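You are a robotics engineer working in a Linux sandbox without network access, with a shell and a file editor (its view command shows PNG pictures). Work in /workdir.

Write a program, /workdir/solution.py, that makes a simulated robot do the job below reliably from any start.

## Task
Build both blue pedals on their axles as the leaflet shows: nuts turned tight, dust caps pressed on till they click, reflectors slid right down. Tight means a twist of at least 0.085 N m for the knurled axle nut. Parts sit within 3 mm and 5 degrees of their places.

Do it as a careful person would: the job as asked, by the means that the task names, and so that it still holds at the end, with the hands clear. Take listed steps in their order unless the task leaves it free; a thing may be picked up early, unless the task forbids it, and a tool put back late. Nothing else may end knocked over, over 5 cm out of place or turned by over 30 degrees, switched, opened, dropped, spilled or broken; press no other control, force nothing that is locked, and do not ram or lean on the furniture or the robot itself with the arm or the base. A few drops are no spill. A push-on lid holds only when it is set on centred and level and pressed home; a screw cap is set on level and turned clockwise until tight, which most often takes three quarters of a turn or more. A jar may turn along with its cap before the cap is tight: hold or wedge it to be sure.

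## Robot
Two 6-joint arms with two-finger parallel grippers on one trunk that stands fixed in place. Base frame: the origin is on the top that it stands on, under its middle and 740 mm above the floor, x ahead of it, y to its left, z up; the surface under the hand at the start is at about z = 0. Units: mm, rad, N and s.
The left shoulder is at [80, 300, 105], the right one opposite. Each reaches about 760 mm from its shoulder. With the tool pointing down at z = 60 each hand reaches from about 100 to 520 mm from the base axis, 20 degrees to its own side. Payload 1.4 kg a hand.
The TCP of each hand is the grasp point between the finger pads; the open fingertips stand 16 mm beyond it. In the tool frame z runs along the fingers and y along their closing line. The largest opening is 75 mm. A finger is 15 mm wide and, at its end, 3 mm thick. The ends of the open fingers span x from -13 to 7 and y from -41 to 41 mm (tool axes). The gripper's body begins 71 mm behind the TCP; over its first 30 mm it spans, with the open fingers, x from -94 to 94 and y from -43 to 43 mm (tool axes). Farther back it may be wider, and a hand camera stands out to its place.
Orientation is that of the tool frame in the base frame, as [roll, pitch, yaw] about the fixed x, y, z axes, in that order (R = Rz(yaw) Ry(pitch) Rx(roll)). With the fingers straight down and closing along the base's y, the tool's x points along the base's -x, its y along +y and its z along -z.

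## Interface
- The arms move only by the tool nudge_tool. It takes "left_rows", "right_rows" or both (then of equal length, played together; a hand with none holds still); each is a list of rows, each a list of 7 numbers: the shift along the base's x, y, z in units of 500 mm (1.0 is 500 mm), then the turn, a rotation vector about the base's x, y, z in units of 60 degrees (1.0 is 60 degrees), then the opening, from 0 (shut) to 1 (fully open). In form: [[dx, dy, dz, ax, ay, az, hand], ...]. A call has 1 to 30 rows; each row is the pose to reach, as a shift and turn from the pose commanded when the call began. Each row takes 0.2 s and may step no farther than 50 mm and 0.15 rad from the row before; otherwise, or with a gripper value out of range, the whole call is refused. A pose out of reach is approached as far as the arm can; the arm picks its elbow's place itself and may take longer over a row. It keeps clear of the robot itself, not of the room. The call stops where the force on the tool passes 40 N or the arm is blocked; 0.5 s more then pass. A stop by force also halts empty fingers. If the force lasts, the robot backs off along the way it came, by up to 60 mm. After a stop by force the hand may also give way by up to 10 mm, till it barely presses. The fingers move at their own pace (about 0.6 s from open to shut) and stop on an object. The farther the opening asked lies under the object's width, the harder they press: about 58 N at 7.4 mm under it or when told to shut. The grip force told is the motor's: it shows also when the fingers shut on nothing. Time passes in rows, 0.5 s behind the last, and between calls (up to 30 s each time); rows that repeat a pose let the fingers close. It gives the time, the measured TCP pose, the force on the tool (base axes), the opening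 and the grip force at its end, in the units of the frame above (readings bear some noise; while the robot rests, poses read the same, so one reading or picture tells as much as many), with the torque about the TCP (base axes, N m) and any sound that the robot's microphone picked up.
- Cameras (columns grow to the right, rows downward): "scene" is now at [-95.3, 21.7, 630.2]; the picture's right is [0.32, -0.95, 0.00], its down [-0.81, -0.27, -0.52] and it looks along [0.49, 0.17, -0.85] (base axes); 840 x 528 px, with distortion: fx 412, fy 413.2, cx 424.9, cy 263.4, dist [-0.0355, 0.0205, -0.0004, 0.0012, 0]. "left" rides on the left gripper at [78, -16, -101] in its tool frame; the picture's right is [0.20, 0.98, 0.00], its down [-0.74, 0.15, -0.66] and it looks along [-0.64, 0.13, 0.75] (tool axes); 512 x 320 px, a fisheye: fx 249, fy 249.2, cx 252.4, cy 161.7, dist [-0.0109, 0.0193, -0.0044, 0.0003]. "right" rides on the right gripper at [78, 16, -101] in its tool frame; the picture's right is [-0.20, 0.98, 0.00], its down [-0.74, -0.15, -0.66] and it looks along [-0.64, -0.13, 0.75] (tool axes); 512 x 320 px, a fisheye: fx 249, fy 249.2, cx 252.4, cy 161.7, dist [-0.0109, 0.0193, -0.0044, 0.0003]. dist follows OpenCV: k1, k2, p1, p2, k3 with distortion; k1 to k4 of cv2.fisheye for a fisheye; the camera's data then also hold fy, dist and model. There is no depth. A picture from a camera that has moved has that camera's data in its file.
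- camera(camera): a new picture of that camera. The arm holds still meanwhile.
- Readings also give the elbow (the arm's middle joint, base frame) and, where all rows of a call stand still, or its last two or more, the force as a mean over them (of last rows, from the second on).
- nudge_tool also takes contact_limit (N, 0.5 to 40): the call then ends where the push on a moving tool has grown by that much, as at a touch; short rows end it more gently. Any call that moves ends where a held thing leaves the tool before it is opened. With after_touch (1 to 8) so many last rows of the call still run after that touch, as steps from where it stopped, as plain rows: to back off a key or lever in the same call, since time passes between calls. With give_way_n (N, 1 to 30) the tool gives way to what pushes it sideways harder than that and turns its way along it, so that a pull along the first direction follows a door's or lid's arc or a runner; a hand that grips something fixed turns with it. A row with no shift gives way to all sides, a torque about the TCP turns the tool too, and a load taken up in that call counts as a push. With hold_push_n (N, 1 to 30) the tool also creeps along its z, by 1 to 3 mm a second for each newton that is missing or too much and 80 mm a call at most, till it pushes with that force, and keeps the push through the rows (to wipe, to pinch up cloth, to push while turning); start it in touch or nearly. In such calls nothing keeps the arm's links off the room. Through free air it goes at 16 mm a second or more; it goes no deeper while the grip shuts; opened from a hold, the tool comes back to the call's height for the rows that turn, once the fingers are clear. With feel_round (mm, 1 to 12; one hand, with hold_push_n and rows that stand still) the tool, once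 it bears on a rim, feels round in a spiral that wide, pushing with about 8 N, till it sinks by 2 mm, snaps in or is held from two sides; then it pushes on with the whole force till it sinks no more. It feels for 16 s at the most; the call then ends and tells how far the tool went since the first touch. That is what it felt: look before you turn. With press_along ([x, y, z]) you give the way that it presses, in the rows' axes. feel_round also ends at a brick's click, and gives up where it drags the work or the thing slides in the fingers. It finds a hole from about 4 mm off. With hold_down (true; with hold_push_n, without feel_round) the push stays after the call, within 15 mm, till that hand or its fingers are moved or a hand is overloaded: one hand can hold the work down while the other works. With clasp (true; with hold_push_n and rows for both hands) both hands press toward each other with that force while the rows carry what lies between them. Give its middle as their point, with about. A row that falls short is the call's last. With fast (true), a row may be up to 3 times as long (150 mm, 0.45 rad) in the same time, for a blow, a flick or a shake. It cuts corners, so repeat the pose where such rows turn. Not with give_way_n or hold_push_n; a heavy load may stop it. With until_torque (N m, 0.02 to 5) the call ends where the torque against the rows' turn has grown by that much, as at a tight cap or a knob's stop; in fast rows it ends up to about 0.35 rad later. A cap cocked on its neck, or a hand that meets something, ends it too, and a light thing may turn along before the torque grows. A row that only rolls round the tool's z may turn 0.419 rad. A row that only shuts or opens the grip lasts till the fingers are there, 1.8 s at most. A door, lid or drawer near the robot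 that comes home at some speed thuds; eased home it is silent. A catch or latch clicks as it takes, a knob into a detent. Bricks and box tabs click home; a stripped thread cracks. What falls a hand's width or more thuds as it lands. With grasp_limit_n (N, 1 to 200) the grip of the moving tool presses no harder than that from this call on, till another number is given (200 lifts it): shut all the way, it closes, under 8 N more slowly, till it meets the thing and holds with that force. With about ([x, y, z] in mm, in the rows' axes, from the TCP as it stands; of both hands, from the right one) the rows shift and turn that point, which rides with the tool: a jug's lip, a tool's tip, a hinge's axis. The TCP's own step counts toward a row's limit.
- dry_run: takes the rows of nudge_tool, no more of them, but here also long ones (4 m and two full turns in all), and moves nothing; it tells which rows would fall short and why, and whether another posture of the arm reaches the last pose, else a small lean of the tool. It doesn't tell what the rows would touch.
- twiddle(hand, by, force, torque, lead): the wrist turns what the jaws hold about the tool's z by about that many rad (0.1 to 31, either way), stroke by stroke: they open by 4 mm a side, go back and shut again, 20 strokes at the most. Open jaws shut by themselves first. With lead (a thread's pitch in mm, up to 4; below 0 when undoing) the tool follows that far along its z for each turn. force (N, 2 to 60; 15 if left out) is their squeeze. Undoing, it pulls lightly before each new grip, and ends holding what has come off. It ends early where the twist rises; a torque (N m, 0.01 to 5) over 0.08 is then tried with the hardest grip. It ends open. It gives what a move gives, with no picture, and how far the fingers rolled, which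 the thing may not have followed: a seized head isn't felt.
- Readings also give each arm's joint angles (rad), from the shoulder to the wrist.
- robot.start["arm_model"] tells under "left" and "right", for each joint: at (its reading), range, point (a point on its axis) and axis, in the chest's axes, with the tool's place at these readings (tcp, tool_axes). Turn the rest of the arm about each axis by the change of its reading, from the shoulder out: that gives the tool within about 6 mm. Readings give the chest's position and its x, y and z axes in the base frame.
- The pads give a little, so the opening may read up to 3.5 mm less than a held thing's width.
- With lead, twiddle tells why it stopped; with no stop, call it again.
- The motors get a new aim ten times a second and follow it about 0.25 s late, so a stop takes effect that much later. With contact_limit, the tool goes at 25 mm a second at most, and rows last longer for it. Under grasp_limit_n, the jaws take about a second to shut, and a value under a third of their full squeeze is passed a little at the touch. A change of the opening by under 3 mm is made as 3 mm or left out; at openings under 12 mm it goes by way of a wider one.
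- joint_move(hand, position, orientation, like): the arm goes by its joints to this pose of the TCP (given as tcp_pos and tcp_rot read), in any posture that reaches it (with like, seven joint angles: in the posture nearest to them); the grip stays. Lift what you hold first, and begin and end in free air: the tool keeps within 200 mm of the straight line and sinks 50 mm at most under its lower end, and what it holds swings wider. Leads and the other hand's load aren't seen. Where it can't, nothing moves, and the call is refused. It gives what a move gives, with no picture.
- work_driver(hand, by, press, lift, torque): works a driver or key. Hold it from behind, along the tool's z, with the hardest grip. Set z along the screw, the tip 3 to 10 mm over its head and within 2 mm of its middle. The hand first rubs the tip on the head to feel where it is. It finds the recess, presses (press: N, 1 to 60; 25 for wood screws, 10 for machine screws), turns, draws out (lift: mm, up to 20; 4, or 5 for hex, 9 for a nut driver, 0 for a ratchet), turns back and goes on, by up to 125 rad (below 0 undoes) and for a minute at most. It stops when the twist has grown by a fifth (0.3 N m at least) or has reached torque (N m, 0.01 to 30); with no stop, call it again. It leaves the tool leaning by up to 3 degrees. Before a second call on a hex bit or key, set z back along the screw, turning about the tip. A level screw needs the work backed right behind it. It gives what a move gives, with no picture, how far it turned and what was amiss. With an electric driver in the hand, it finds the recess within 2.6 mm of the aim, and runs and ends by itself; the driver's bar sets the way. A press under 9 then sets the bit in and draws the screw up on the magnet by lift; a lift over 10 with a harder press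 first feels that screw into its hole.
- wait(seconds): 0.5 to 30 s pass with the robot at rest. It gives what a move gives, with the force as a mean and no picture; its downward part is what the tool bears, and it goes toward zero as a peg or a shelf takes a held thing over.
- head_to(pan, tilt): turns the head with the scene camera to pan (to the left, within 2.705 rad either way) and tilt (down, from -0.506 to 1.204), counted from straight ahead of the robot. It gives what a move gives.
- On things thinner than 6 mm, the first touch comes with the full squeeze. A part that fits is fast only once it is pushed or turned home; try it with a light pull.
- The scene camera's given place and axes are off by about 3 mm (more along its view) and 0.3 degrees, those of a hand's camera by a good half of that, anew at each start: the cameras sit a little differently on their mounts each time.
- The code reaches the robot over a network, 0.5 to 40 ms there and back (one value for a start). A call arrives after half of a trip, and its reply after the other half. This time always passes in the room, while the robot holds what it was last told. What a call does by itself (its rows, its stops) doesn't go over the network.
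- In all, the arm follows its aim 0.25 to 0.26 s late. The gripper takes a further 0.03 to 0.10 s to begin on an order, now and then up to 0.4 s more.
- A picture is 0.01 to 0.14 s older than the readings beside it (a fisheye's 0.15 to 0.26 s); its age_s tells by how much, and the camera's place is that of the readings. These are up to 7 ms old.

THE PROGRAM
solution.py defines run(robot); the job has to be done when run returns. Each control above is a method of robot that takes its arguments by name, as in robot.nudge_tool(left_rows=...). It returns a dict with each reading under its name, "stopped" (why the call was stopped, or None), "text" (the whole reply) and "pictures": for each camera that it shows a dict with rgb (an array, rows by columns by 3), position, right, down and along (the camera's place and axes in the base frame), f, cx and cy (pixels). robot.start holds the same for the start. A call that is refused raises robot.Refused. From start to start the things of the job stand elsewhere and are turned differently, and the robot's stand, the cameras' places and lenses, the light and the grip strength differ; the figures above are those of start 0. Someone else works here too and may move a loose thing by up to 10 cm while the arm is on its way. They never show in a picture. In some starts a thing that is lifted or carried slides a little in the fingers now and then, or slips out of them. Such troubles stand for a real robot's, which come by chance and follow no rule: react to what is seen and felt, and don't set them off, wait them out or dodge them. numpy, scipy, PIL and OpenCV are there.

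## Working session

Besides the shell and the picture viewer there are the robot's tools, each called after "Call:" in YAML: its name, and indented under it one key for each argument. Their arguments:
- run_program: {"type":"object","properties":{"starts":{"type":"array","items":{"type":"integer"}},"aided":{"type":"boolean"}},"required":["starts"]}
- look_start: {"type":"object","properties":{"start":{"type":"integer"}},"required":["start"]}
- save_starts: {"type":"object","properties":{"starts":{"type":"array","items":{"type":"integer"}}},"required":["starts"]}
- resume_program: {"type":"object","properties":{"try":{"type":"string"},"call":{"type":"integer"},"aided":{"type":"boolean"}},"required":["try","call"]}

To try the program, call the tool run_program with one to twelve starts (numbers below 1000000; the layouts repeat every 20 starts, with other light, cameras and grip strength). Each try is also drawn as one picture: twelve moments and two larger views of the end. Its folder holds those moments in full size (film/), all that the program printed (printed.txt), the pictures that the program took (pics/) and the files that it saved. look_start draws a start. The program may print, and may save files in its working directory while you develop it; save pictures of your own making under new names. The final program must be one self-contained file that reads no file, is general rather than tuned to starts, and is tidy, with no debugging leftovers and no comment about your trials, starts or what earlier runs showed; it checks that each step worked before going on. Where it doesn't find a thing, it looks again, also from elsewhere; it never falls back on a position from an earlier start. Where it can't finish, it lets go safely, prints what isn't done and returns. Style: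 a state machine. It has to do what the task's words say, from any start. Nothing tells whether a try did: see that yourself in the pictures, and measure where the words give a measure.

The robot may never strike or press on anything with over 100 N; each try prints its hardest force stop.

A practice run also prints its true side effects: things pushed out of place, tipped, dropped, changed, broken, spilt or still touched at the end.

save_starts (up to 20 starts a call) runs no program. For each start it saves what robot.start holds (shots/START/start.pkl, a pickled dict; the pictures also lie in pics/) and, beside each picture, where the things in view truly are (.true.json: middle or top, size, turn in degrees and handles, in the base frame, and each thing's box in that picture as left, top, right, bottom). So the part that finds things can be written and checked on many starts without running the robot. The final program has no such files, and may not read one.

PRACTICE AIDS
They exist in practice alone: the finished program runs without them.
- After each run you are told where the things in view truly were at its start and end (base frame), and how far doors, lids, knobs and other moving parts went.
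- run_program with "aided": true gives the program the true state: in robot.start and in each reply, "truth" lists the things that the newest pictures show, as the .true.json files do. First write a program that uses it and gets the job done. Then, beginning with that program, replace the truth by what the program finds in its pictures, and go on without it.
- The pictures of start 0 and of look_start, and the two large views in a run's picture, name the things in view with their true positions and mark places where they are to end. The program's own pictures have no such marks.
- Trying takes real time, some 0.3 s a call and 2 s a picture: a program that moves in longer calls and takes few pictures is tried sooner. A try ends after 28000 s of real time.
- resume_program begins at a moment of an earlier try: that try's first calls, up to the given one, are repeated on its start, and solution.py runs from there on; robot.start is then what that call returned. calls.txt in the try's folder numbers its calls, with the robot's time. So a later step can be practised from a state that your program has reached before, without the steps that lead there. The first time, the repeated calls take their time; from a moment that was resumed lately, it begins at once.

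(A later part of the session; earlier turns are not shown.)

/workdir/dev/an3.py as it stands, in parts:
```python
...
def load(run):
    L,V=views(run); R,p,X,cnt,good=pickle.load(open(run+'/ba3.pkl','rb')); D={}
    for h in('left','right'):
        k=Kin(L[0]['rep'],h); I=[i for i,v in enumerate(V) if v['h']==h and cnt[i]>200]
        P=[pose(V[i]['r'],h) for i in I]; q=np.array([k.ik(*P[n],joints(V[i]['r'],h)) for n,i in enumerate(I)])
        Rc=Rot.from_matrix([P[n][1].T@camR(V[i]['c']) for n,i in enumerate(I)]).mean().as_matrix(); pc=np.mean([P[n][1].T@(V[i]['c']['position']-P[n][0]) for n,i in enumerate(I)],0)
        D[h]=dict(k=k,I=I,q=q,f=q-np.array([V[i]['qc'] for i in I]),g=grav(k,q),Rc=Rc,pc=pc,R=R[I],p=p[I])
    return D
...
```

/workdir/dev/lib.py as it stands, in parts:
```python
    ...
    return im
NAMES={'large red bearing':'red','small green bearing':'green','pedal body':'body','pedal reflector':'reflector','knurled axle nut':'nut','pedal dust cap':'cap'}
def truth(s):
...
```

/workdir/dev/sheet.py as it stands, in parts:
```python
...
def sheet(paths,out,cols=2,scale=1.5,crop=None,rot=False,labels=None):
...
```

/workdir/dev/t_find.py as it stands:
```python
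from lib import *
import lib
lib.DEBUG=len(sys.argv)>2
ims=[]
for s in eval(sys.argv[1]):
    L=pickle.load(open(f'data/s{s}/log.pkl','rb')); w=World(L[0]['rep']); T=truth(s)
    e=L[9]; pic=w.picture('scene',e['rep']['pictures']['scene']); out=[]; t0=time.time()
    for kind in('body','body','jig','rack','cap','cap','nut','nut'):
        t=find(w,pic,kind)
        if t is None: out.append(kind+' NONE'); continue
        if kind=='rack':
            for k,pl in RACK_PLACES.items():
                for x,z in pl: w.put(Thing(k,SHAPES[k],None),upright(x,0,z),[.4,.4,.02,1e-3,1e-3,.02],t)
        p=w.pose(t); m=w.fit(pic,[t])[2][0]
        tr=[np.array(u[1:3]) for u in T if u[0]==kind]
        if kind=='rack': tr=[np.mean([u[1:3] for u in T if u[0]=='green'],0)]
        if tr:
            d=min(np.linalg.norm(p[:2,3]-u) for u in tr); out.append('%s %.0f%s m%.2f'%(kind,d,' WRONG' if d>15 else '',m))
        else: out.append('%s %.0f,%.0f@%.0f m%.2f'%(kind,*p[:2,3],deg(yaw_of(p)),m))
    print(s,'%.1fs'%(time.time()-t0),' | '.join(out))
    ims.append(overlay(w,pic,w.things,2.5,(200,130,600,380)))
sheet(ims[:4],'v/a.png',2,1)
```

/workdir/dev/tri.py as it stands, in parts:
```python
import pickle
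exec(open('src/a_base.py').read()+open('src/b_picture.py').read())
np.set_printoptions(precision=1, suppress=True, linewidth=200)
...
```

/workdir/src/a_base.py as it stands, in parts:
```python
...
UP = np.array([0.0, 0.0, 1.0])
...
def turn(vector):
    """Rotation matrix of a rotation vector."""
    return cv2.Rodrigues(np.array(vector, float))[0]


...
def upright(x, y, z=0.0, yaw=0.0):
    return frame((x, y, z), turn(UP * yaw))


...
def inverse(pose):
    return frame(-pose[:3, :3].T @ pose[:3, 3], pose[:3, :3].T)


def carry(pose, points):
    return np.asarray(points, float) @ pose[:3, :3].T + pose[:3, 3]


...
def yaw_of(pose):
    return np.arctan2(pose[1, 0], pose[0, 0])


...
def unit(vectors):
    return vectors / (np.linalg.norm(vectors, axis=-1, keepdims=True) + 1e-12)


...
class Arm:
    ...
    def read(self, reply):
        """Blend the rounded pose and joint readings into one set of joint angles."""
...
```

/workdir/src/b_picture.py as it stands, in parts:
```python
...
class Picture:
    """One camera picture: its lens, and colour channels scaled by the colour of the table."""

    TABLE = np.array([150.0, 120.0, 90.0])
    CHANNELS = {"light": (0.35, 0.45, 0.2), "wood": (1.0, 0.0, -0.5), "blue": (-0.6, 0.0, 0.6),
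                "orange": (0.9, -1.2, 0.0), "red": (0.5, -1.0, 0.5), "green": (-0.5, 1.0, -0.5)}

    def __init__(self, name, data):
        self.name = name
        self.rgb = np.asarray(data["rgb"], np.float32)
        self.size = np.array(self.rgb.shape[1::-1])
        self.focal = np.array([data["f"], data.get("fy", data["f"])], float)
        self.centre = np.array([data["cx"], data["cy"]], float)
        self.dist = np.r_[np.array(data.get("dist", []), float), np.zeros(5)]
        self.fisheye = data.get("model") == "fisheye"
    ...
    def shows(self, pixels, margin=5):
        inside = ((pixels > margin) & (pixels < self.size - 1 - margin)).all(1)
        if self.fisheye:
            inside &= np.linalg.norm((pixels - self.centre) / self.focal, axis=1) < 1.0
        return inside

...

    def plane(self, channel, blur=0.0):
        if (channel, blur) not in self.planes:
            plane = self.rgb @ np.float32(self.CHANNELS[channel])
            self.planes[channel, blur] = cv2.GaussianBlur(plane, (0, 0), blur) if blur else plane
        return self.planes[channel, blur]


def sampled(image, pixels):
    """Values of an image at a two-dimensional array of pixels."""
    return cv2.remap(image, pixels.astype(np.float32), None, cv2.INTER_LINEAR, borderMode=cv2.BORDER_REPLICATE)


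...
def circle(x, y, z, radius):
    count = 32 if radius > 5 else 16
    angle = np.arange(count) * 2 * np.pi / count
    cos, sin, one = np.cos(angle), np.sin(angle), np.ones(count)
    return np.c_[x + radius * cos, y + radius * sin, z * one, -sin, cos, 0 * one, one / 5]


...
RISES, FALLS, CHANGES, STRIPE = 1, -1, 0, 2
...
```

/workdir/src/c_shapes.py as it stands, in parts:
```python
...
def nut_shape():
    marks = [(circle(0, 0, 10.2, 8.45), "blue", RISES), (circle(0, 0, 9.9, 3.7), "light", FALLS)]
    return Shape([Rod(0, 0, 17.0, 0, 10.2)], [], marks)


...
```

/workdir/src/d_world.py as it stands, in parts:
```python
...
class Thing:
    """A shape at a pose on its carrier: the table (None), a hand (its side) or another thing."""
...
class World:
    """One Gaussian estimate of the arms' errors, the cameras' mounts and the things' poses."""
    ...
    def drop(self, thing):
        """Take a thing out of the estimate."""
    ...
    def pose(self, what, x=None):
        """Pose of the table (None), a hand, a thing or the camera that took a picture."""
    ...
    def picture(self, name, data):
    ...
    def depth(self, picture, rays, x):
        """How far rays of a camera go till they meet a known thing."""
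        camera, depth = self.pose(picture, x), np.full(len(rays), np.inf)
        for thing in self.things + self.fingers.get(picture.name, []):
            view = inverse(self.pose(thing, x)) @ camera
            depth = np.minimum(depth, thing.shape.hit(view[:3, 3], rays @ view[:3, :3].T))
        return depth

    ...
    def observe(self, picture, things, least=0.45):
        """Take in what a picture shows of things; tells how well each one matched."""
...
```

View /workdir/v/a.png

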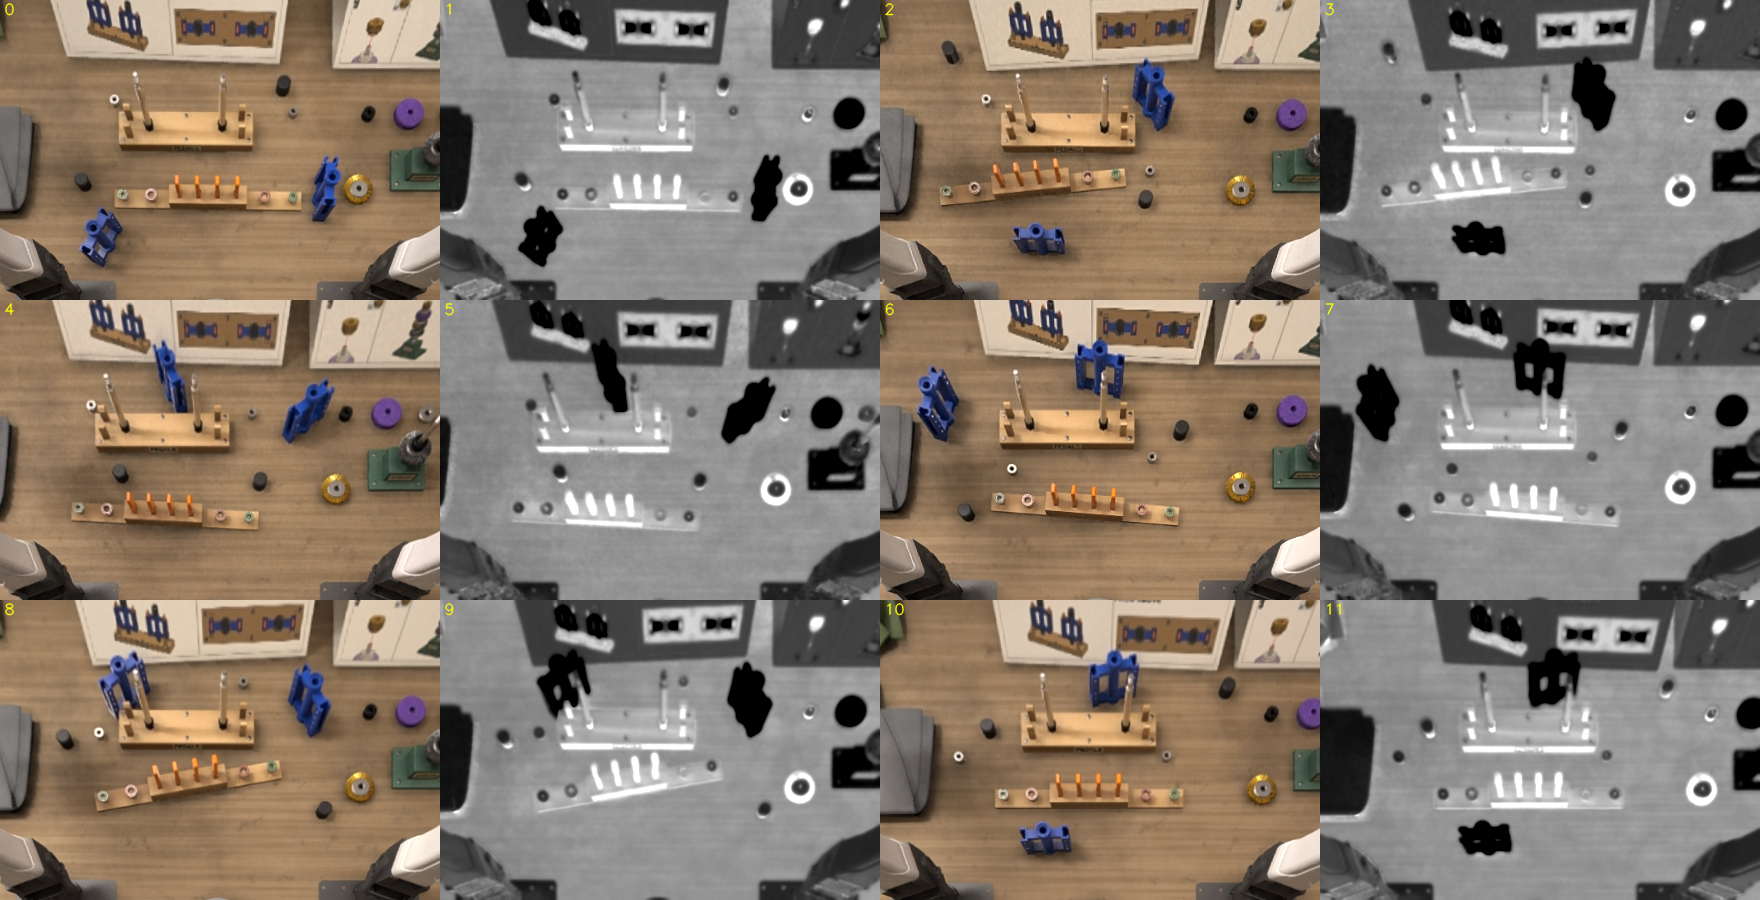

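```bash
cd /workdir && cat > src/e_find.py <<'E'


# ---------------------------------------------------------------- finding things on the table

CELL = 2.0
TABLE_GRID = np.mgrid[70:650:CELL, -440:440:CELL].transpose(1, 2, 0)

# kind: channel, its change from the table's value, and the height, length and width of the patch that it makes
PATCHES = {"jig": ("wood", 30, 19, 260, 64), "rack": ("wood", 25, 10, 370, 36), "body": ("blue", 50, 40, 70, 36),
           "cap": ("wood", -60, 12, 26, 26), "nut": ("blue", 25, 8, 16, 16), "red": ("red", 12, 7, 20, 20),
           "green": ("green", 12, 6, 18, 18), "reflector": ("orange", 50, 25, 16, 16)}


def top_view(world, picture, height):
    """The picture's colours on a level grid, and the cells that no known thing hides."""
    rays = carry(inverse(world.pose(picture)), np.insert(TABLE_GRID.reshape(-1, 2), 2, height, axis=1))
    pixels = picture.pixels(rays)
    free = picture.shows(pixels) & np.isinf(world.depth(picture, unit(rays), world.x))
    return sampled(picture.rgb, pixels.reshape(TABLE_GRID.shape)), free.reshape(TABLE_GRID.shape[:2])


def clutter_heights(world, picture):
    """A careful guess of how high unknown things stand: leaflets rise steeply, the rest lies low."""
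    colours, free = top_view(world, picture, 0.0)
    colours = cv2.GaussianBlur(colours, (0, 0), 1.0)
    saturation = 3 * (colours[..., 0] - colours[..., 2]) / (colours.sum(2) + 1)
    free = cv2.erode(np.uint8(free), np.ones((7, 7)))
    strange = cv2.morphologyEx(free * (np.abs(saturation - 0.53) > 0.23), cv2.MORPH_OPEN, np.ones((4, 4)))
    paper, leaflets = strange * (colours[..., 2] > 125) * (TABLE_GRID[..., 0] > 400), np.zeros_like(strange)
    for outline in cv2.findContours(paper, cv2.RETR_EXTERNAL, cv2.CHAIN_APPROX_SIMPLE)[0]:
        if cv2.contourArea(outline) > 400:
            cv2.fillConvexPoly(leaflets, cv2.convexHull(outline), 1)
    return 25.0 * (strange | leaflets) + 3.5 * CELL * cv2.distanceTransform(leaflets, cv2.DIST_L2, 3)


def seeds(world, picture, kind, count):
    """Poses at which a view from above has the patch that a kind of thing would make."""
    channel, change, height, length, width = PATCHES[kind]
    colours, free = top_view(world, picture, height)
    view = np.float32(np.clip((colours - Picture.TABLE) @ Picture.CHANNELS[channel] / change, -0.3, 1) * free)
    reach = int(length / 2 / CELL) + 8
    cells = np.mgrid[-reach:reach + 1, -reach:reach + 1].transpose(1, 2, 0) * CELL
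    yaws = [0.0] if length == width else np.arange(0, np.pi, max(0.06, 28 / length))
    scores = []
    for yaw in yaws:
        beyond = np.abs(cells @ turn(UP * yaw)[:2, :2]) - [length / 2, width / 2]
        beyond = np.linalg.norm(cells, axis=2) - length / 2 if length == width else beyond.max(2)
        inner, outer = beyond < 0, (beyond > 3) & (beyond < 12)
        scores.append(cv2.filter2D(view, -1, inner / inner.sum() - 1.2 * outer / outer.sum()))
    open_table = cv2.dilate(np.float32(world.clutter), np.ones((length // 8,) * 2)) < 50
    best, turned = np.max(scores, axis=0) * open_table, np.argmax(scores, axis=0)
    for _ in range(count):
        cell = np.unravel_index(best.argmax(), best.shape)
        if best[cell] < 0.15:
            return
        yield upright(*TABLE_GRID[cell], 0, yaws[turned[cell]])
        best[np.linalg.norm(TABLE_GRID - TABLE_GRID[cell], axis=2) < width] = 0


def on_table(shift, yaw):
    """Spread of a thing that stands on the table."""
    return [shift, shift, 0.02, 1e-4, 1e-4, yaw]


def find(world, picture, kind, least=0.5):
    """The best match of a kind of thing that is not yet known, taken into the world; or None."""
    thing, best = Thing(kind, SHAPES[kind], None), (least, None)
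    spread = {"jig": on_table(4, 0.04), "rack": on_table(5, 0.04), "body": on_table(8, 0.25),
              "reflector": on_table(8, 0.4)}.get(kind, on_table(4, 1e-4))
    turns = np.arange(4) * np.pi / 4 if kind in ("body", "reflector") else [0.0]
    for seed in list(seeds(world, picture, kind, 8 if len(turns) == 1 else 4)):
        for yaw in turns:
            world.put(thing, seed @ upright(0, 0, 0, yaw), spread)
            x, _, match, evidence = world.fit(picture, [thing])
            score = match[0] * evidence[0] / (evidence[0] + 1)
            print('   ', kind, world.pose(thing, x)[:2, 3], round(np.degrees(yaw_of(world.pose(thing, x)))), match, evidence) if DEBUG else 0
            if score > best[0]:
                best = score, world.pose(thing, x)
        if best[0] > 0.65:
            break
    if best[1] is None:
        return world.drop(thing)
    world.put(thing, best[1], spread)
    world.observe(picture, [thing], 0.0)
    return thing
DEBUG=False
E
sed -i "s/out=\[\]; t0=time.time()/out=[]; t0=time.time(); w.clutter=clutter_heights(w,pic)/; s/in('body','body','jig'/in('body','body','jig'/" dev/t_find.py
export OMP_NUM_THREADS=1 OPENBLAS_NUM_THREADS=1; python3 dev/t_find.py "range(20)"
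```

```text
0 3.6s body 3 m0.78 | body 4 m0.83 | jig 386,62@90 m0.68 | rack 3 m0.88 | cap 2 m0.94 | cap NONE | nut 2 m0.78 | nut 3 m0.80
1 4.1s body 4 m0.82 | body 2 m0.81 | jig 383,57@90 m0.72 | rack 4 m0.88 | cap 4 m0.96 | cap 4 m0.90 | nut NONE | nut NONE
2 3.5s body 4 m0.69 | body 3 m0.74 | jig 334,-37@90 m0.69 | rack NONE | cap 3 m0.94 | cap 3 m0.90 | nut 185 WRONG m0.64 | nut NONE
3 3.6s body 4 m0.76 | body 4 m0.77 | jig 382,57@90 m0.79 | rack 3 m0.89 | cap 4 m0.97 | cap NONE | nut 5 m0.66 | nut NONE
4 3.8s body 0 m0.79 | body 2 m0.81 | jig 384,62@90 m0.73 | rack 3 m0.89 | cap 3 m0.96 | cap 2 m0.88 | nut NONE | nut NONE
5 4.5s body 1 m0.78 | body 3 m0.63 | jig 384,112@90 m0.70 | rack 2 m0.88 | cap 2 m0.97 | cap NONE | nut 3 m0.59 | nut NONE
6 3.6s body 3 m0.84 | body 3 m0.82 | jig 384,63@90 m0.75 | rack NONE | cap 3 m0.97 | cap NONE | nut 75 WRONG m0.81 | nut 72 WRONG m0.62
7 4.3s body 1 m0.78 | body NONE | jig 386,62@90 m0.65 | rack NONE | cap 1 m0.93 | cap 1 m0.97 | nut 1 m0.66 | nut 2 m0.65
8 5.2s body 6 m0.85 | body 6 m0.74 | jig 390,63@90 m0.75 | rack NONE | cap 5 m0.97 | cap NONE | nut 59 WRONG m0.65 | nut 108 WRONG m0.61
9 4.1s body 1 m0.73 | body 4 m0.70 | jig 334,111@90 m0.69 | rack 1 m0.86 | cap 1 m0.97 | cap 4 m0.92 | nut NONE | nut NONE
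10 3.3s body 6 m0.78 | body 8 m0.74 | jig 390,63@90 m0.73 | rack NONE | cap 6 m0.96 | cap 5 m0.88 | nut 164 WRONG m0.77 | nut 192 WRONG m0.64
11 3.7s body 1 m0.83 | body 3 m0.79 | jig 333,-40@90 m0.73 | rack NONE | cap 3 m0.94 | cap NONE | nut 3 m0.87 | nut 64 WRONG m0.71
12 4.6s body 1 m0.70 | body 2 m0.64 | jig 386,60@90 m0.75 | rack NONE | cap 1 m0.95 | cap NONE | nut 111 WRONG m0.64 | nut 138 WRONG m0.63
13 3.0s body 4 m0.77 | body 4 m0.67 | jig 385,62@90 m0.75 | rack 2 m0.87 | cap 3 m0.98 | cap NONE | nut NONE | nut NONE
14 3.9s body 8 m0.71 | body 5 m0.77 | jig 339,13@90 m0.72 | rack 5 m0.91 | cap 5 m0.98 | cap 5 m0.84 | nut NONE | nut NONE
15 5.9s body 2 m0.78 | body 4 m0.65 | jig 387,60@90 m0.67 | rack NONE | cap 2 m0.94 | cap 1 m0.87 | nut 172 WRONG m0.66 | nut 123 WRONG m0.57
16 3.3s body 2 m0.76 | body 4 m0.80 | jig 387,62@90 m0.71 | rack NONE | cap 4 m0.97 | cap NONE | nut 180 WRONG m0.63 | nut NONE
17 3.6s body 12 m0.68 | body 7 m0.78 | jig 382,18@90 m0.69 | rack NONE | cap 9 m0.88 | cap NONE | nut 111 WRONG m0.63 | nut NONE
18 3.7s body 0 m0.81 | body 0 m0.67 | jig 385,59@90 m0.73 | rack 2 m0.89 | cap 3 m0.96 | cap 3 m0.88 | nut 2 m0.79 | nut 2 m0.64
19 3.7s body 2 m0.76 | body 2 m0.71 | jig 385,58@90 m0.76 | rack NONE | cap 2 m0.97 | cap 2 m0.86 | nut 1 m0.74 | nut 116 WRONG m0.59
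```

```bash
cd /workdir && export OMP_NUM_THREADS=1 OPENBLAS_NUM_THREADS=1; python3 dev/t_find.py "[6]" 1 | grep -v body;  python3 dev/t_find.py "[13,7]" 1 | grep -v jig
```

```text
    jig [383.84  63.06] 90 [0.75] [64.66]
    rack [232.47  12.06] 93 [0.43] [22.31]
    rack [225.88  62.21] 99 [0.15] [22.31]
    rack [249.93 -42.3 ] 98 [0.15] [22.31]
    rack [223.26  96.54] 98 [0.25] [22.31]
    rack [251.95 -86.61] 97 [0.16] [22.31]
    rack [531.39 337.19] 93 [0.13] [22.11]
    rack [217.03 133.1 ] 94 [0.16] [22.31]
    rack [ 258.71 -143.15] 97 [0.17] [22.31]
    cap [ 141.62 -337.9 ] 0 [0.26] [11.17]
    cap [ 425.25 -298.37] 0 [0.4] [11.17]
    cap [ 371.09 -181.32] 0 [0.97] [11.17]
    cap [ 141.79 -338.01] 0 [0.26] [11.17]
    cap [ 425.86 -298.49] 0 [0.4] [11.17]
    cap [ 275.71 -274.69] 0 [0.34] [11.17]
    cap [138.59 340.46] 0 [0.29] [11.17]
    cap [ 281.66 -122.24] 0 [0.36] [11.17]
    cap [209.34 -70.48] 0 [0.17] [11.17]
    cap [202.55  50.19] 0 [0.21] [11.17]
    cap [ 245.99 -173.14] 0 [0.34] [11.17]
    nut [ 247.37 -177.67] 0 [0.62] [9.6]
    nut [229.27 156.88] 0 [0.81] [9.6]
    nut [ 247.38 -177.7 ] 0 [0.63] [9.6]
    nut [ 292.88 -123.89] 0 [0.4] [9.6]
    nut [ 276.97 -276.3 ] 0 [0.22] [9.6]
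    nut [ 275.83 -281.7 ] 0 [0.14] [9.6]
    nut [ 472. -104.] 0 [0.] [0.]
    nut [ 429.45 -298.66] 0 [0.28] [9.6]
    nut [ 478. -136.] 0 [0.] [0.]
    nut [  83.68 -205.02] 0 [0.29] [9.6]
    body [ 219.47 -197.57] 163 [0.77] [45.79]
    body [ 218.8  -198.41] -174 [0.3] [44.68]
    body [ 219.41 -197.35] -108 [0.21] [52.67]
    body [ 219.33 -198.97] -36 [0.31] [56.29]
    body [429.67 113.51] 36 [0.26] [44.62]
    body [461.14 137.29] 46 [0.67] [44.17]
    body [450.13 106.48] 107 [0.18] [59.74]
    body [434.68 114.42] 166 [0.21] [44.68]
    rack [223.47  84.41] 88 [0.83] [22.31]
    cap [ 425.24 -118.41] 0 [0.98] [11.17]
    cap [ 427.76 -298.82] 0 [0.38] [11.37]
    cap [ 141.01 -336.79] 0 [0.35] [11.17]
    cap [ 274.62 -280.58] 0 [0.28] [10.97]
    cap [140.22 341.39] 0 [0.27] [11.17]
    cap [509.16 129.33] 0 [0.44] [3.59]
    cap [303.5  -78.44] 0 [0.21] [11.17]
    cap [ 610.98 -214.68] 0 [0.33] [11.57]
    cap [  81.37 -209.65] 0 [0.22] [11.17]
    nut [314.45 -77.24] 0 [0.43] [9.6]
    nut [ 278.48 -276.55] 0 [0.2] [9.6]
    nut [ 278.61 -280.72] 0 [0.18] [9.6]
    nut [445.6  136.97] 0 [0.42] [6.]
    nut [ 431.85 -298.43] 0 [0.35] [9.6]
    nut [ 264. -242.] 0 [0.] [0.]
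    nut [  84.81 -205.39] 0 [0.28] [9.6]
    nut [ 416.45 -291.14] 0 [0.3] [9.6]
    nut [314.45 -77.24] 0 [0.43] [9.6]
    nut [ 278.48 -276.55] 0 [0.2] [9.6]
    nut [ 278.61 -280.72] 0 [0.18] [9.6]
    nut [445.6  136.97] 0 [0.42] [6.]
    nut [ 431.85 -298.43] 0 [0.35] [9.6]
    nut [ 264. -242.] 0 [0.] [0.]
    nut [  84.81 -205.39] 0 [0.28] [9.6]
    nut [ 416.45 -291.14] 0 [0.3] [9.6]
    body [128.41 -34.41] 31 [0.78] [46.17]
    body [127.  -33.1] 49 [0.34] [44.97]
    body [128.13 -31.07] 94 [0.21] [50.09]
    body [153.18 -15.26] 180 [0.14] [63.39]
    body [ 391.98 -352.68] 126 [0.15] [45.17]
    body [ 384.92 -357.09] 179 [0.17] [44.31]
    body [ 389.52 -338.49] -145 [0.08] [54.28]
    body [ 390.05 -375.29] -101 [0.11] [52.52]
    body [  66.33 -239.43] 86 [0.15] [45.26]
    body [  76.53 -237.11] 105 [0.07] [46.62]
    body [  68.63 -211.89] -177 [0.11] [45.23]
    body [  52.41 -236.7 ] -124 [0.1] [48.23]
    body [ 60.91 241.2 ] 85 [0.13] [45.91]
    body [ 58.32 229.35] 140 [0.09] [55.72]
    body [ 64.51 212.41] 176 [0.09] [45.02]
    body [ 57.93 240.37] -121 [0.1] [58.49]
    body [ 279.76 -352.55] -1 [0.12] [44.95]
    body [ 289.62 -361.56] 66 [0.14] [53.69]
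    body [ 293.65 -346.78] 75 [0.13] [51.31]
    body [ 286.9  -338.58] 138 [0.12] [61.17]
    rack [258.67  82.46] 88 [0.44] [22.31]
    rack [256.36 134.17] 93 [0.16] [22.31]
    rack [256.9   31.65] 88 [0.39] [22.31]
    rack [256.22 167.28] 93 [0.18] [22.31]
    rack [262.7  -46.38] 88 [0.29] [22.31]
    rack [262.12 212.85] 92 [0.11] [22.26]
    rack [244.1  -74.09] 82 [0.18] [22.31]
    rack [ 202.55 -413.86] 57 [0.11] [22.26]
    cap [ 140.11 -335.99] 0 [0.37] [11.17]
    cap [ 274.17 -281.99] 0 [0.31] [11.37]
    cap [ 426.43 -299.35] 0 [0.34] [11.37]
    cap [142.95 342.33] 0 [0.3] [11.17]
    cap [428.62 277.6 ] 0 [0.93] [11.57]
    cap [ 139.59 -337.04] 0 [0.36] [11.17]
    cap [ 273.55 -282.71] 0 [0.31] [11.37]
    cap [ 426.04 -300.62] 0 [0.34] [11.37]
    cap [141.94 342.14] 0 [0.3] [11.17]
    cap [ 347.43 -248.16] 0 [0.97] [11.37]
    nut [ 254.86 -110.11] 0 [0.5] [9.6]
    nut [ 277.16 -281.2 ] 0 [0.26] [9.6]
    nut [268.4  224.62] 0 [0.63] [9.6]
    nut [ 390.82 -171.65] 0 [0.65] [9.6]
    nut [417.22 235.8 ] 0 [0.66] [9.6]
    nut [ 276.56 -277.8 ] 0 [0.26] [9.6]
    nut [ 430.51 -300.52] 0 [0.38] [9.6]
    nut [  83.8  -205.88] 0 [0.29] [9.6]
    nut [ 254.92 -110.1 ] 0 [0.49] [9.6]
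    nut [ 277.22 -281.04] 0 [0.26] [9.6]
    nut [268.58 224.64] 0 [0.63] [9.6]
    nut [ 390.88 -171.64] 0 [0.65] [9.6]
    nut [ 276.55 -278.04] 0 [0.26] [9.6]
    nut [ 430.52 -300.45] 0 [0.38] [9.6]
    nut [  83.78 -205.87] 0 [0.29] [9.6]
    nut [ 83.21 207.23] 0 [0.24] [9.6]
```

```bash
cd /workdir && export OMP_NUM_THREADS=1 OPENBLAS_NUM_THREADS=1; cat > /tmp/t.py <<'E'
import sys; sys.path.insert(0,'/workdir/dev')
from lib import *
ims=[]
g=lambda a:cv2.cvtColor(np.clip(a,0,255).astype(np.uint8)[::-1,::-1].copy(),8)
for s in (6,7,13):
    L=pickle.load(open(f'data/s{s}/log.pkl','rb')); w=World(L[0]['rep'])
    pic=w.picture('scene',L[9]['rep']['pictures']['scene'])
    c,free=top_view(w,pic,10)
    ims+=[np.clip(c[::-1,::-1,::-1],0,255).astype(np.uint8),g(free*255),g(clutter_heights(w,pic)*2),g(128+2*(c-Picture.TABLE)@Picture.CHANNELS['blue'])]
sheet(ims,'v/a.png',4,1)
E
python3 /tmp/t.py
```

```text
(no output)
```

View /workdir/v/a.png

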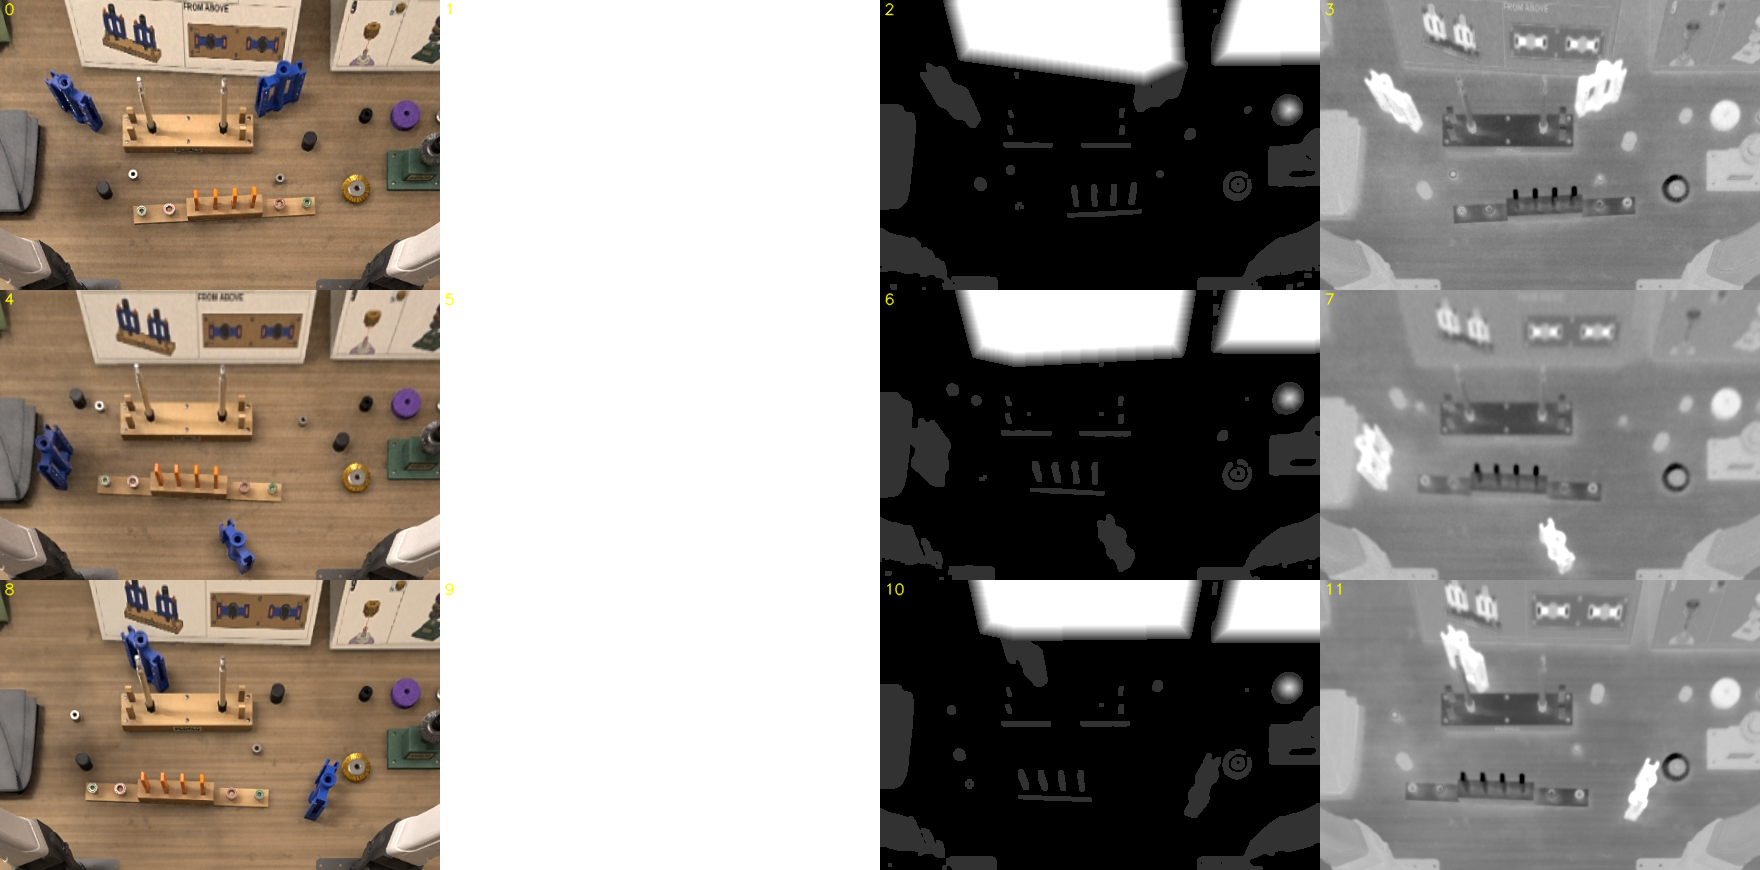

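```bash
cd /workdir && python3 - <<'E'
s=open('src/b_picture.py').read()
s=s.replace('''    CHANNELS = {"light": (0.35, 0.45, 0.2), "wood": (1.0, 0.0, -0.5), "blue": (-0.6, 0.0, 0.6),
                "orange": (0.9, -1.2, 0.0), "red": (0.5, -1.0, 0.5), "green": (-0.5, 1.0, -0.5)}
''','''    CHANNELS = {"light": (0.35, 0.45, 0.2), "wood": (1.0, 0.0, -0.5), "blue": (-0.6, 0.0, 0.6), "grey": (-1.2, 0, 1.2),
                "orange": (0.9, -1.2, 0.0), "red": (0.5, -1.0, 0.5), "green": (-0.5, 1.0, -0.5)}
''')
s=s.replace('''    def plane(self, channel, blur=0.0):
        if (channel, blur) not in self.planes:
            plane = self.rgb @ np.float32(self.CHANNELS[channel])
''','''    @classmethod
    def channel(cls, colours, name):
        """A mix of the colours; greyness does not depend on brightness."""
        mix = colours @ np.float32(cls.CHANNELS[name])
        return mix * 360 / (colours.sum(-1) + 10) if name == "grey" else mix

    def plane(self, channel, blur=0.0):
        if (channel, blur) not in self.planes:
            plane = self.channel(self.rgb, channel)
''')
open('src/b_picture.py','w').write(s)
s=open('src/c_shapes.py').read()
s=s.replace('(circle(0, 0, 10.2, 8.45), "blue", RISES)','(circle(0, 0, 10.2, 8.45), "grey", RISES)')
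open('src/c_shapes.py','w').write(s)
s=open('src/e_find.py').read()
a=s.index('def top_view'); b=s.index('    reach = int(length')
s=s[:a]+'''def top_view(world, picture, height):
    """Evenly lit colours on a level grid, the cells that no known thing hides, and how unlike the table they are."""
    rays = carry(inverse(world.pose(picture)), np.insert(TABLE_GRID.reshape(-1, 2), 2, height, axis=1))
    pixels = picture.pixels(rays)
    free = (picture.shows(pixels) & np.isinf(world.depth(picture, unit(rays), world.x))).reshape(TABLE_GRID.shape[:2])
    colours = sampled(picture.rgb, pixels.reshape(TABLE_GRID.shape))
    unlike = np.abs(Picture.channel(cv2.GaussianBlur(colours, (0, 0), 1.0), "grey") + 74)
    bare = np.float32(free & (unlike < 16))[..., None]
    around = cv2.blur(np.dstack([colours * bare, bare]), (61, 61)) + 0.01 * np.r_[Picture.TABLE, 1]
    return np.float32(colours * Picture.TABLE * around[..., 3:] / around[..., :3]), free, unlike


def clutter_heights(world, picture):
    """A careful guess of how high unknown things stand: leaflets rise steeply, the rest lies low."""
    colours, free, unlike = top_view(world, picture, 0.0)
    free = cv2.erode(np.uint8(free), np.ones((7, 7)))
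    strange = cv2.morphologyEx(free * (unlike > 30), cv2.MORPH_OPEN, np.ones((4, 4)))
    paper = strange * (colours.min(2) > 115) * (TABLE_GRID[..., 0] > 400)
    paper, leaflets = cv2.morphologyEx(paper, cv2.MORPH_OPEN, np.ones((6, 6))), np.zeros_like(strange)
    for outline in cv2.findContours(paper, cv2.RETR_EXTERNAL, cv2.CHAIN_APPROX_SIMPLE)[0]:
        if cv2.contourArea(outline) > 400:
            cv2.fillConvexPoly(leaflets, cv2.convexHull(outline), 1)
    return 25.0 * (strange | leaflets) + 3.5 * CELL * cv2.distanceTransform(leaflets, cv2.DIST_L2, 3)


def seeds(world, picture, kind, count):
    """Poses at which a view from above has the patch that a kind of thing would make."""
    channel, change, height, length, width = PATCHES[kind]
    colours, free, _ = top_view(world, picture, height)
    view = (Picture.channel(colours, channel) - Picture.channel(Picture.TABLE, channel)) / change
    view = np.float32(np.clip(view, -0.3, 1) * free)
'''+s[b:]
s=s.replace('''{"jig": ("wood", 30, 19, 260, 64), "rack": ("wood", 25, 10, 370, 36), "body": ("blue", 50, 40, 70, 36),
           "cap": ("wood", -60, 12, 26, 26), "nut": ("blue", 25, 8, 16, 16)''','''{"jig": ("blue", -16, 15, 260, 64), "rack": ("blue", -10, 8, 370, 36), "body": ("blue", 90, 40, 70, 36),
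           "cap": ("wood", -70, 12, 26, 26), "nut": ("grey", 40, 8, 16, 16)''')
s=s.replace('"rack": on_table(5, 0.04)','"rack": [14, 5, 0.02, 1e-4, 1e-4, 0.04]').replace('max(0.06, 28 / length)','24 / length')
open('src/e_find.py','w').write(s)
E
export OMP_NUM_THREADS=1 OPENBLAS_NUM_THREADS=1; python3 dev/t_find.py "range(10)" > /tmp/o1 & python3 dev/t_find.py "range(10,20)" > /tmp/o2; wait; cat /tmp/o1 /tmp/o2
```

```text
0 3.5s body 3 m0.78 | body 4 m0.83 | jig 386,62@90 m0.68 | rack 3 m0.88 | cap 3 m0.94 | cap 3 m0.86 | nut 3 m0.74 | nut 2 m0.92
1 3.8s body 1 m0.82 | body 2 m0.81 | jig 387,58@90 m0.72 | rack 2 m0.87 | cap 3 m0.97 | cap 3 m0.90 | nut 3 m0.80 | nut 4 m0.90
2 3.8s body 3 m0.69 | body 2 m0.74 | jig 336,-39@90 m0.69 | rack 2 m0.85 | cap 1 m0.94 | cap 2 m0.90 | nut 2 m0.72 | nut 2 m0.89
3 3.3s body 4 m0.76 | body 3 m0.77 | jig 384,57@90 m0.78 | rack 2 m0.89 | cap 3 m0.97 | cap 2 m0.84 | nut 3 m0.90 | nut 3 m0.86
4 3.4s body 6 m0.81 | body 3 m0.79 | jig 387,64@90 m0.73 | rack 5 m0.89 | cap 5 m0.96 | cap 4 m0.88 | nut 4 m0.83 | nut 4 m0.93
5 4.5s body 3 m0.78 | body 4 m0.63 | jig 388,110@90 m0.70 | rack 3 m0.88 | cap 3 m0.97 | cap 2 m0.88 | nut 3 m0.84 | nut 4 m0.62
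6 3.4s body 1 m0.82 | body 1 m0.84 | jig 386,61@90 m0.75 | rack 1 m0.91 | cap 1 m0.97 | cap 1 m0.85 | nut 1 m0.93 | nut 219 WRONG m0.71
7 3.7s body 1 m0.78 | body 3 m0.79 | jig 386,62@90 m0.65 | rack 2 m0.89 | cap 2 m0.93 | cap 1 m0.97 | nut 2 m0.75 | nut 2 m0.88
8 3.8s body 7 m0.74 | body 7 m0.85 | jig 390,64@90 m0.75 | rack 6 m0.88 | cap 6 m0.97 | cap 6 m0.86 | nut 6 m0.88 | nut 7 m0.66
9 3.4s body 6 m0.73 | body 7 m0.70 | jig 340,111@90 m0.69 | rack 5 m0.86 | cap 4 m0.92 | cap 6 m0.97 | nut 6 m0.92 | nut NONE
10 3.5s body 6 m0.78 | body 8 m0.74 | jig 390,63@90 m0.73 | rack 4 m0.90 | cap 6 m0.96 | cap 4 m0.88 | nut 7 m0.87 | nut 6 m0.66
11 3.1s body 3 m0.79 | body 3 m0.83 | jig 338,-42@90 m0.74 | rack 3 m0.90 | cap 3 m0.94 | cap NONE | nut 4 m0.88 | nut 3 m0.94
12 5.6s body 1 m0.70 | body 1 m0.64 | jig 386,60@90 m0.75 | rack 1 m0.89 | cap 1 m0.95 | cap 1 m0.86 | nut 1 m0.90 | nut 2 m0.72
13 3.3s body 4 m0.77 | body 5 m0.67 | jig 385,63@90 m0.75 | rack 2 m0.87 | cap 3 m0.98 | cap 2 m0.83 | nut 2 m0.83 | nut 2 m0.91
14 3.6s body 8 m0.71 | body 7 m0.77 | jig 342,12@90 m0.72 | rack 7 m0.91 | cap 7 m0.98 | cap 7 m0.84 | nut 8 m0.71 | nut 7 m0.66
15 4.4s body 6 m0.78 | body 8 m0.65 | jig 391,60@90 m0.67 | rack 6 m0.87 | cap 7 m0.94 | cap 5 m0.86 | nut 7 m0.81 | nut 5 m0.57
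16 3.5s body 2 m0.76 | body 3 m0.80 | jig 389,60@90 m0.71 | rack 3 m0.87 | cap 5 m0.97 | cap 1 m0.86 | nut 4 m0.89 | nut 5 m0.85
17 3.5s body 8 m0.68 | body 5 m0.78 | jig 386,16@90 m0.69 | rack 6 m0.90 | cap 6 m0.88 | cap 6 m0.94 | nut 6 m0.89 | nut 6 m0.63
18 3.3s body 1 m0.81 | body 1 m0.67 | jig 385,59@90 m0.73 | rack 1 m0.90 | cap 3 m0.88 | cap 2 m0.96 | nut 1 m0.76 | nut 2 m0.93
19 3.9s body 2 m0.71 | body 2 m0.76 | jig 388,59@90 m0.76 | rack 3 m0.89 | cap 3 m0.97 | cap 3 m0.86 | nut 3 m0.84 | nut 3 m0.83
```

```bash
cd /workdir && export OMP_NUM_THREADS=1 OPENBLAS_NUM_THREADS=1; python3 dev/t_find.py "[6,9,11,15]" 1 | grep -v "^ *\(body\|jig\|rack\)"
```

```text
    cap [ 426.44 -300.63] 0 [0.4] [11.17]
    cap [ 372.06 -183.4 ] 0 [0.97] [11.17]
    cap [ 426.9  -300.74] 0 [0.4] [11.17]
    cap [ 143.1  -340.06] 0 [0.26] [11.17]
    cap [ 273.91 -282.96] 0 [0.27] [10.97]
    cap [269.66 229.32] 0 [0.85] [11.17]
    nut [304.17 172.21] 0 [0.67] [9.6]
    nut [ 426.89 -300.29] 0 [0.71] [9.6]
    nut [ 297.25 -124.91] 0 [0.93] [9.6]
    nut [304.18 172.19] 0 [0.67] [9.6]
    nut [ 426.92 -300.31] 0 [0.72] [9.6]
    nut [ 273.88 -270.12] 0 [0.38] [9.6]
    nut [ 272.1  -288.86] 0 [0.26] [9.6]
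    nut [ 545.16 -139.18] 0 [0.23] [9.]
    nut [ 560.11 -142.14] 0 [0.18] [9.6]
    nut [ 579.13 -145.2 ] 0 [0.19] [9.6]
    nut [ 474. -108.] 0 [0.] [0.]
6 3.7s body 1 m0.82 | body 1 m0.84 | jig 386,61@90 m0.75 | rack 1 m0.91 | cap 1 m0.97 | cap 1 m0.85 | nut 1 m0.93 | nut 219 WRONG m0.71
    cap [ 382.76 -250.51] 0 [0.38] [11.57]
    cap [378.25 357.85] 0 [0.92] [11.37]
    cap [ 382.57 -250.94] 0 [0.38] [11.57]
    cap [ 322.61 -157.01] 0 [0.97] [11.17]
    nut [ 379.17 -249.4 ] 0 [0.55] [9.6]
    nut [275.02 233.94] 0 [0.5] [9.6]
    nut [309.21 -58.21] 0 [0.91] [9.6]
    nut [ 379.14 -249.35] 0 [0.55] [9.6]
    nut [275.01 233.95] 0 [0.5] [9.6]
    nut [ 237.76 -236.44] 0 [0.25] [9.6]
    nut [ 231.57 -229.62] 0 [0.24] [9.6]
    nut [ 357.1  -434.69] 0 [0.28] [9.6]
    nut [438.61 244.07] 0 [0.34] [9.6]
    nut [ 376.98 -399.55] 0 [0.28] [9.6]
    nut [486. 316.] 0 [0.] [0.]
9 3.3s body 6 m0.73 | body 7 m0.70 | jig 340,111@90 m0.69 | rack 5 m0.86 | cap 4 m0.92 | cap 6 m0.97 | nut 6 m0.92 | nut NONE
    cap [ 376.67 -401.92] 0 [0.31] [11.37]
    cap [519.06 445.04] 0 [0.34] [11.37]
    cap [ 72.64 382.46] 0 [0.16] [11.17]
    cap [ 330.27 -274.27] 0 [0.94] [11.17]
    cap [ 378.17 -402.51] 0 [0.37] [11.37]
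    cap [519.15 445.58] 0 [0.34] [11.37]
    cap [ 72.99 381.94] 0 [0.16] [11.17]
    cap [136.94 329.86] 0 [0.33] [11.17]
    cap [ 141.97 -339.95] 0 [0.33] [11.17]
    cap [ 223.76 -383.41] 0 [0.29] [11.17]
    cap [505.8  340.64] 0 [0.21] [11.37]
    cap [  78.82 -399.3 ] 0 [0.36] [11.17]
    nut [ 376.91 -401.71] 0 [0.6] [9.6]
    nut [238.83  76.83] 0 [0.88] [9.6]
    nut [ 376.95 -401.75] 0 [0.6] [9.6]
    nut [ 226.03 -371.46] 0 [0.42] [9.6]
    nut [264.89 165.71] 0 [0.22] [9.6]
    nut [ 262.77 -177.98] 0 [0.94] [9.6]
11 3.2s body 3 m0.79 | body 3 m0.83 | jig 338,-42@90 m0.74 | rack 3 m0.90 | cap 3 m0.94 | cap NONE | nut 4 m0.88 | nut 3 m0.94
    cap [ 432.88 -301.59] 0 [0.31] [11.37]
    cap [ 235.77 -209.22] 0 [0.93] [11.17]
    cap [ 433.28 -301.83] 0 [0.3] [11.37]
    cap [368.95 296.53] 0 [0.86] [11.17]
    nut [385.23 231.79] 0 [0.57] [9.6]
    nut [ 431.81 -301.35] 0 [0.5] [9.6]
    nut [487.68 -50.43] 0 [0.81] [9.6]
    nut [385.2  231.81] 0 [0.57] [9.6]
    nut [ 431.78 -301.29] 0 [0.5] [9.6]
    nut [ 279.83 -271.08] 0 [0.37] [9.6]
    nut [ 283.44 -292.92] 0 [0.29] [9.6]
    nut [621.09 438.02] 0 [0.19] [9.6]
    nut [ 587.75 -170.45] 0 [0.2] [9.6]
    nut [ 609.51 -175.65] 0 [0.14] [9.6]
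    nut [ 512. -188.] 0 [0.] [0.]
15 4.8s body 6 m0.78 | body 8 m0.65 | jig 391,60@90 m0.67 | rack 6 m0.87 | cap 7 m0.94 | cap 5 m0.86 | nut 7 m0.81 | nut 5 m0.57
```

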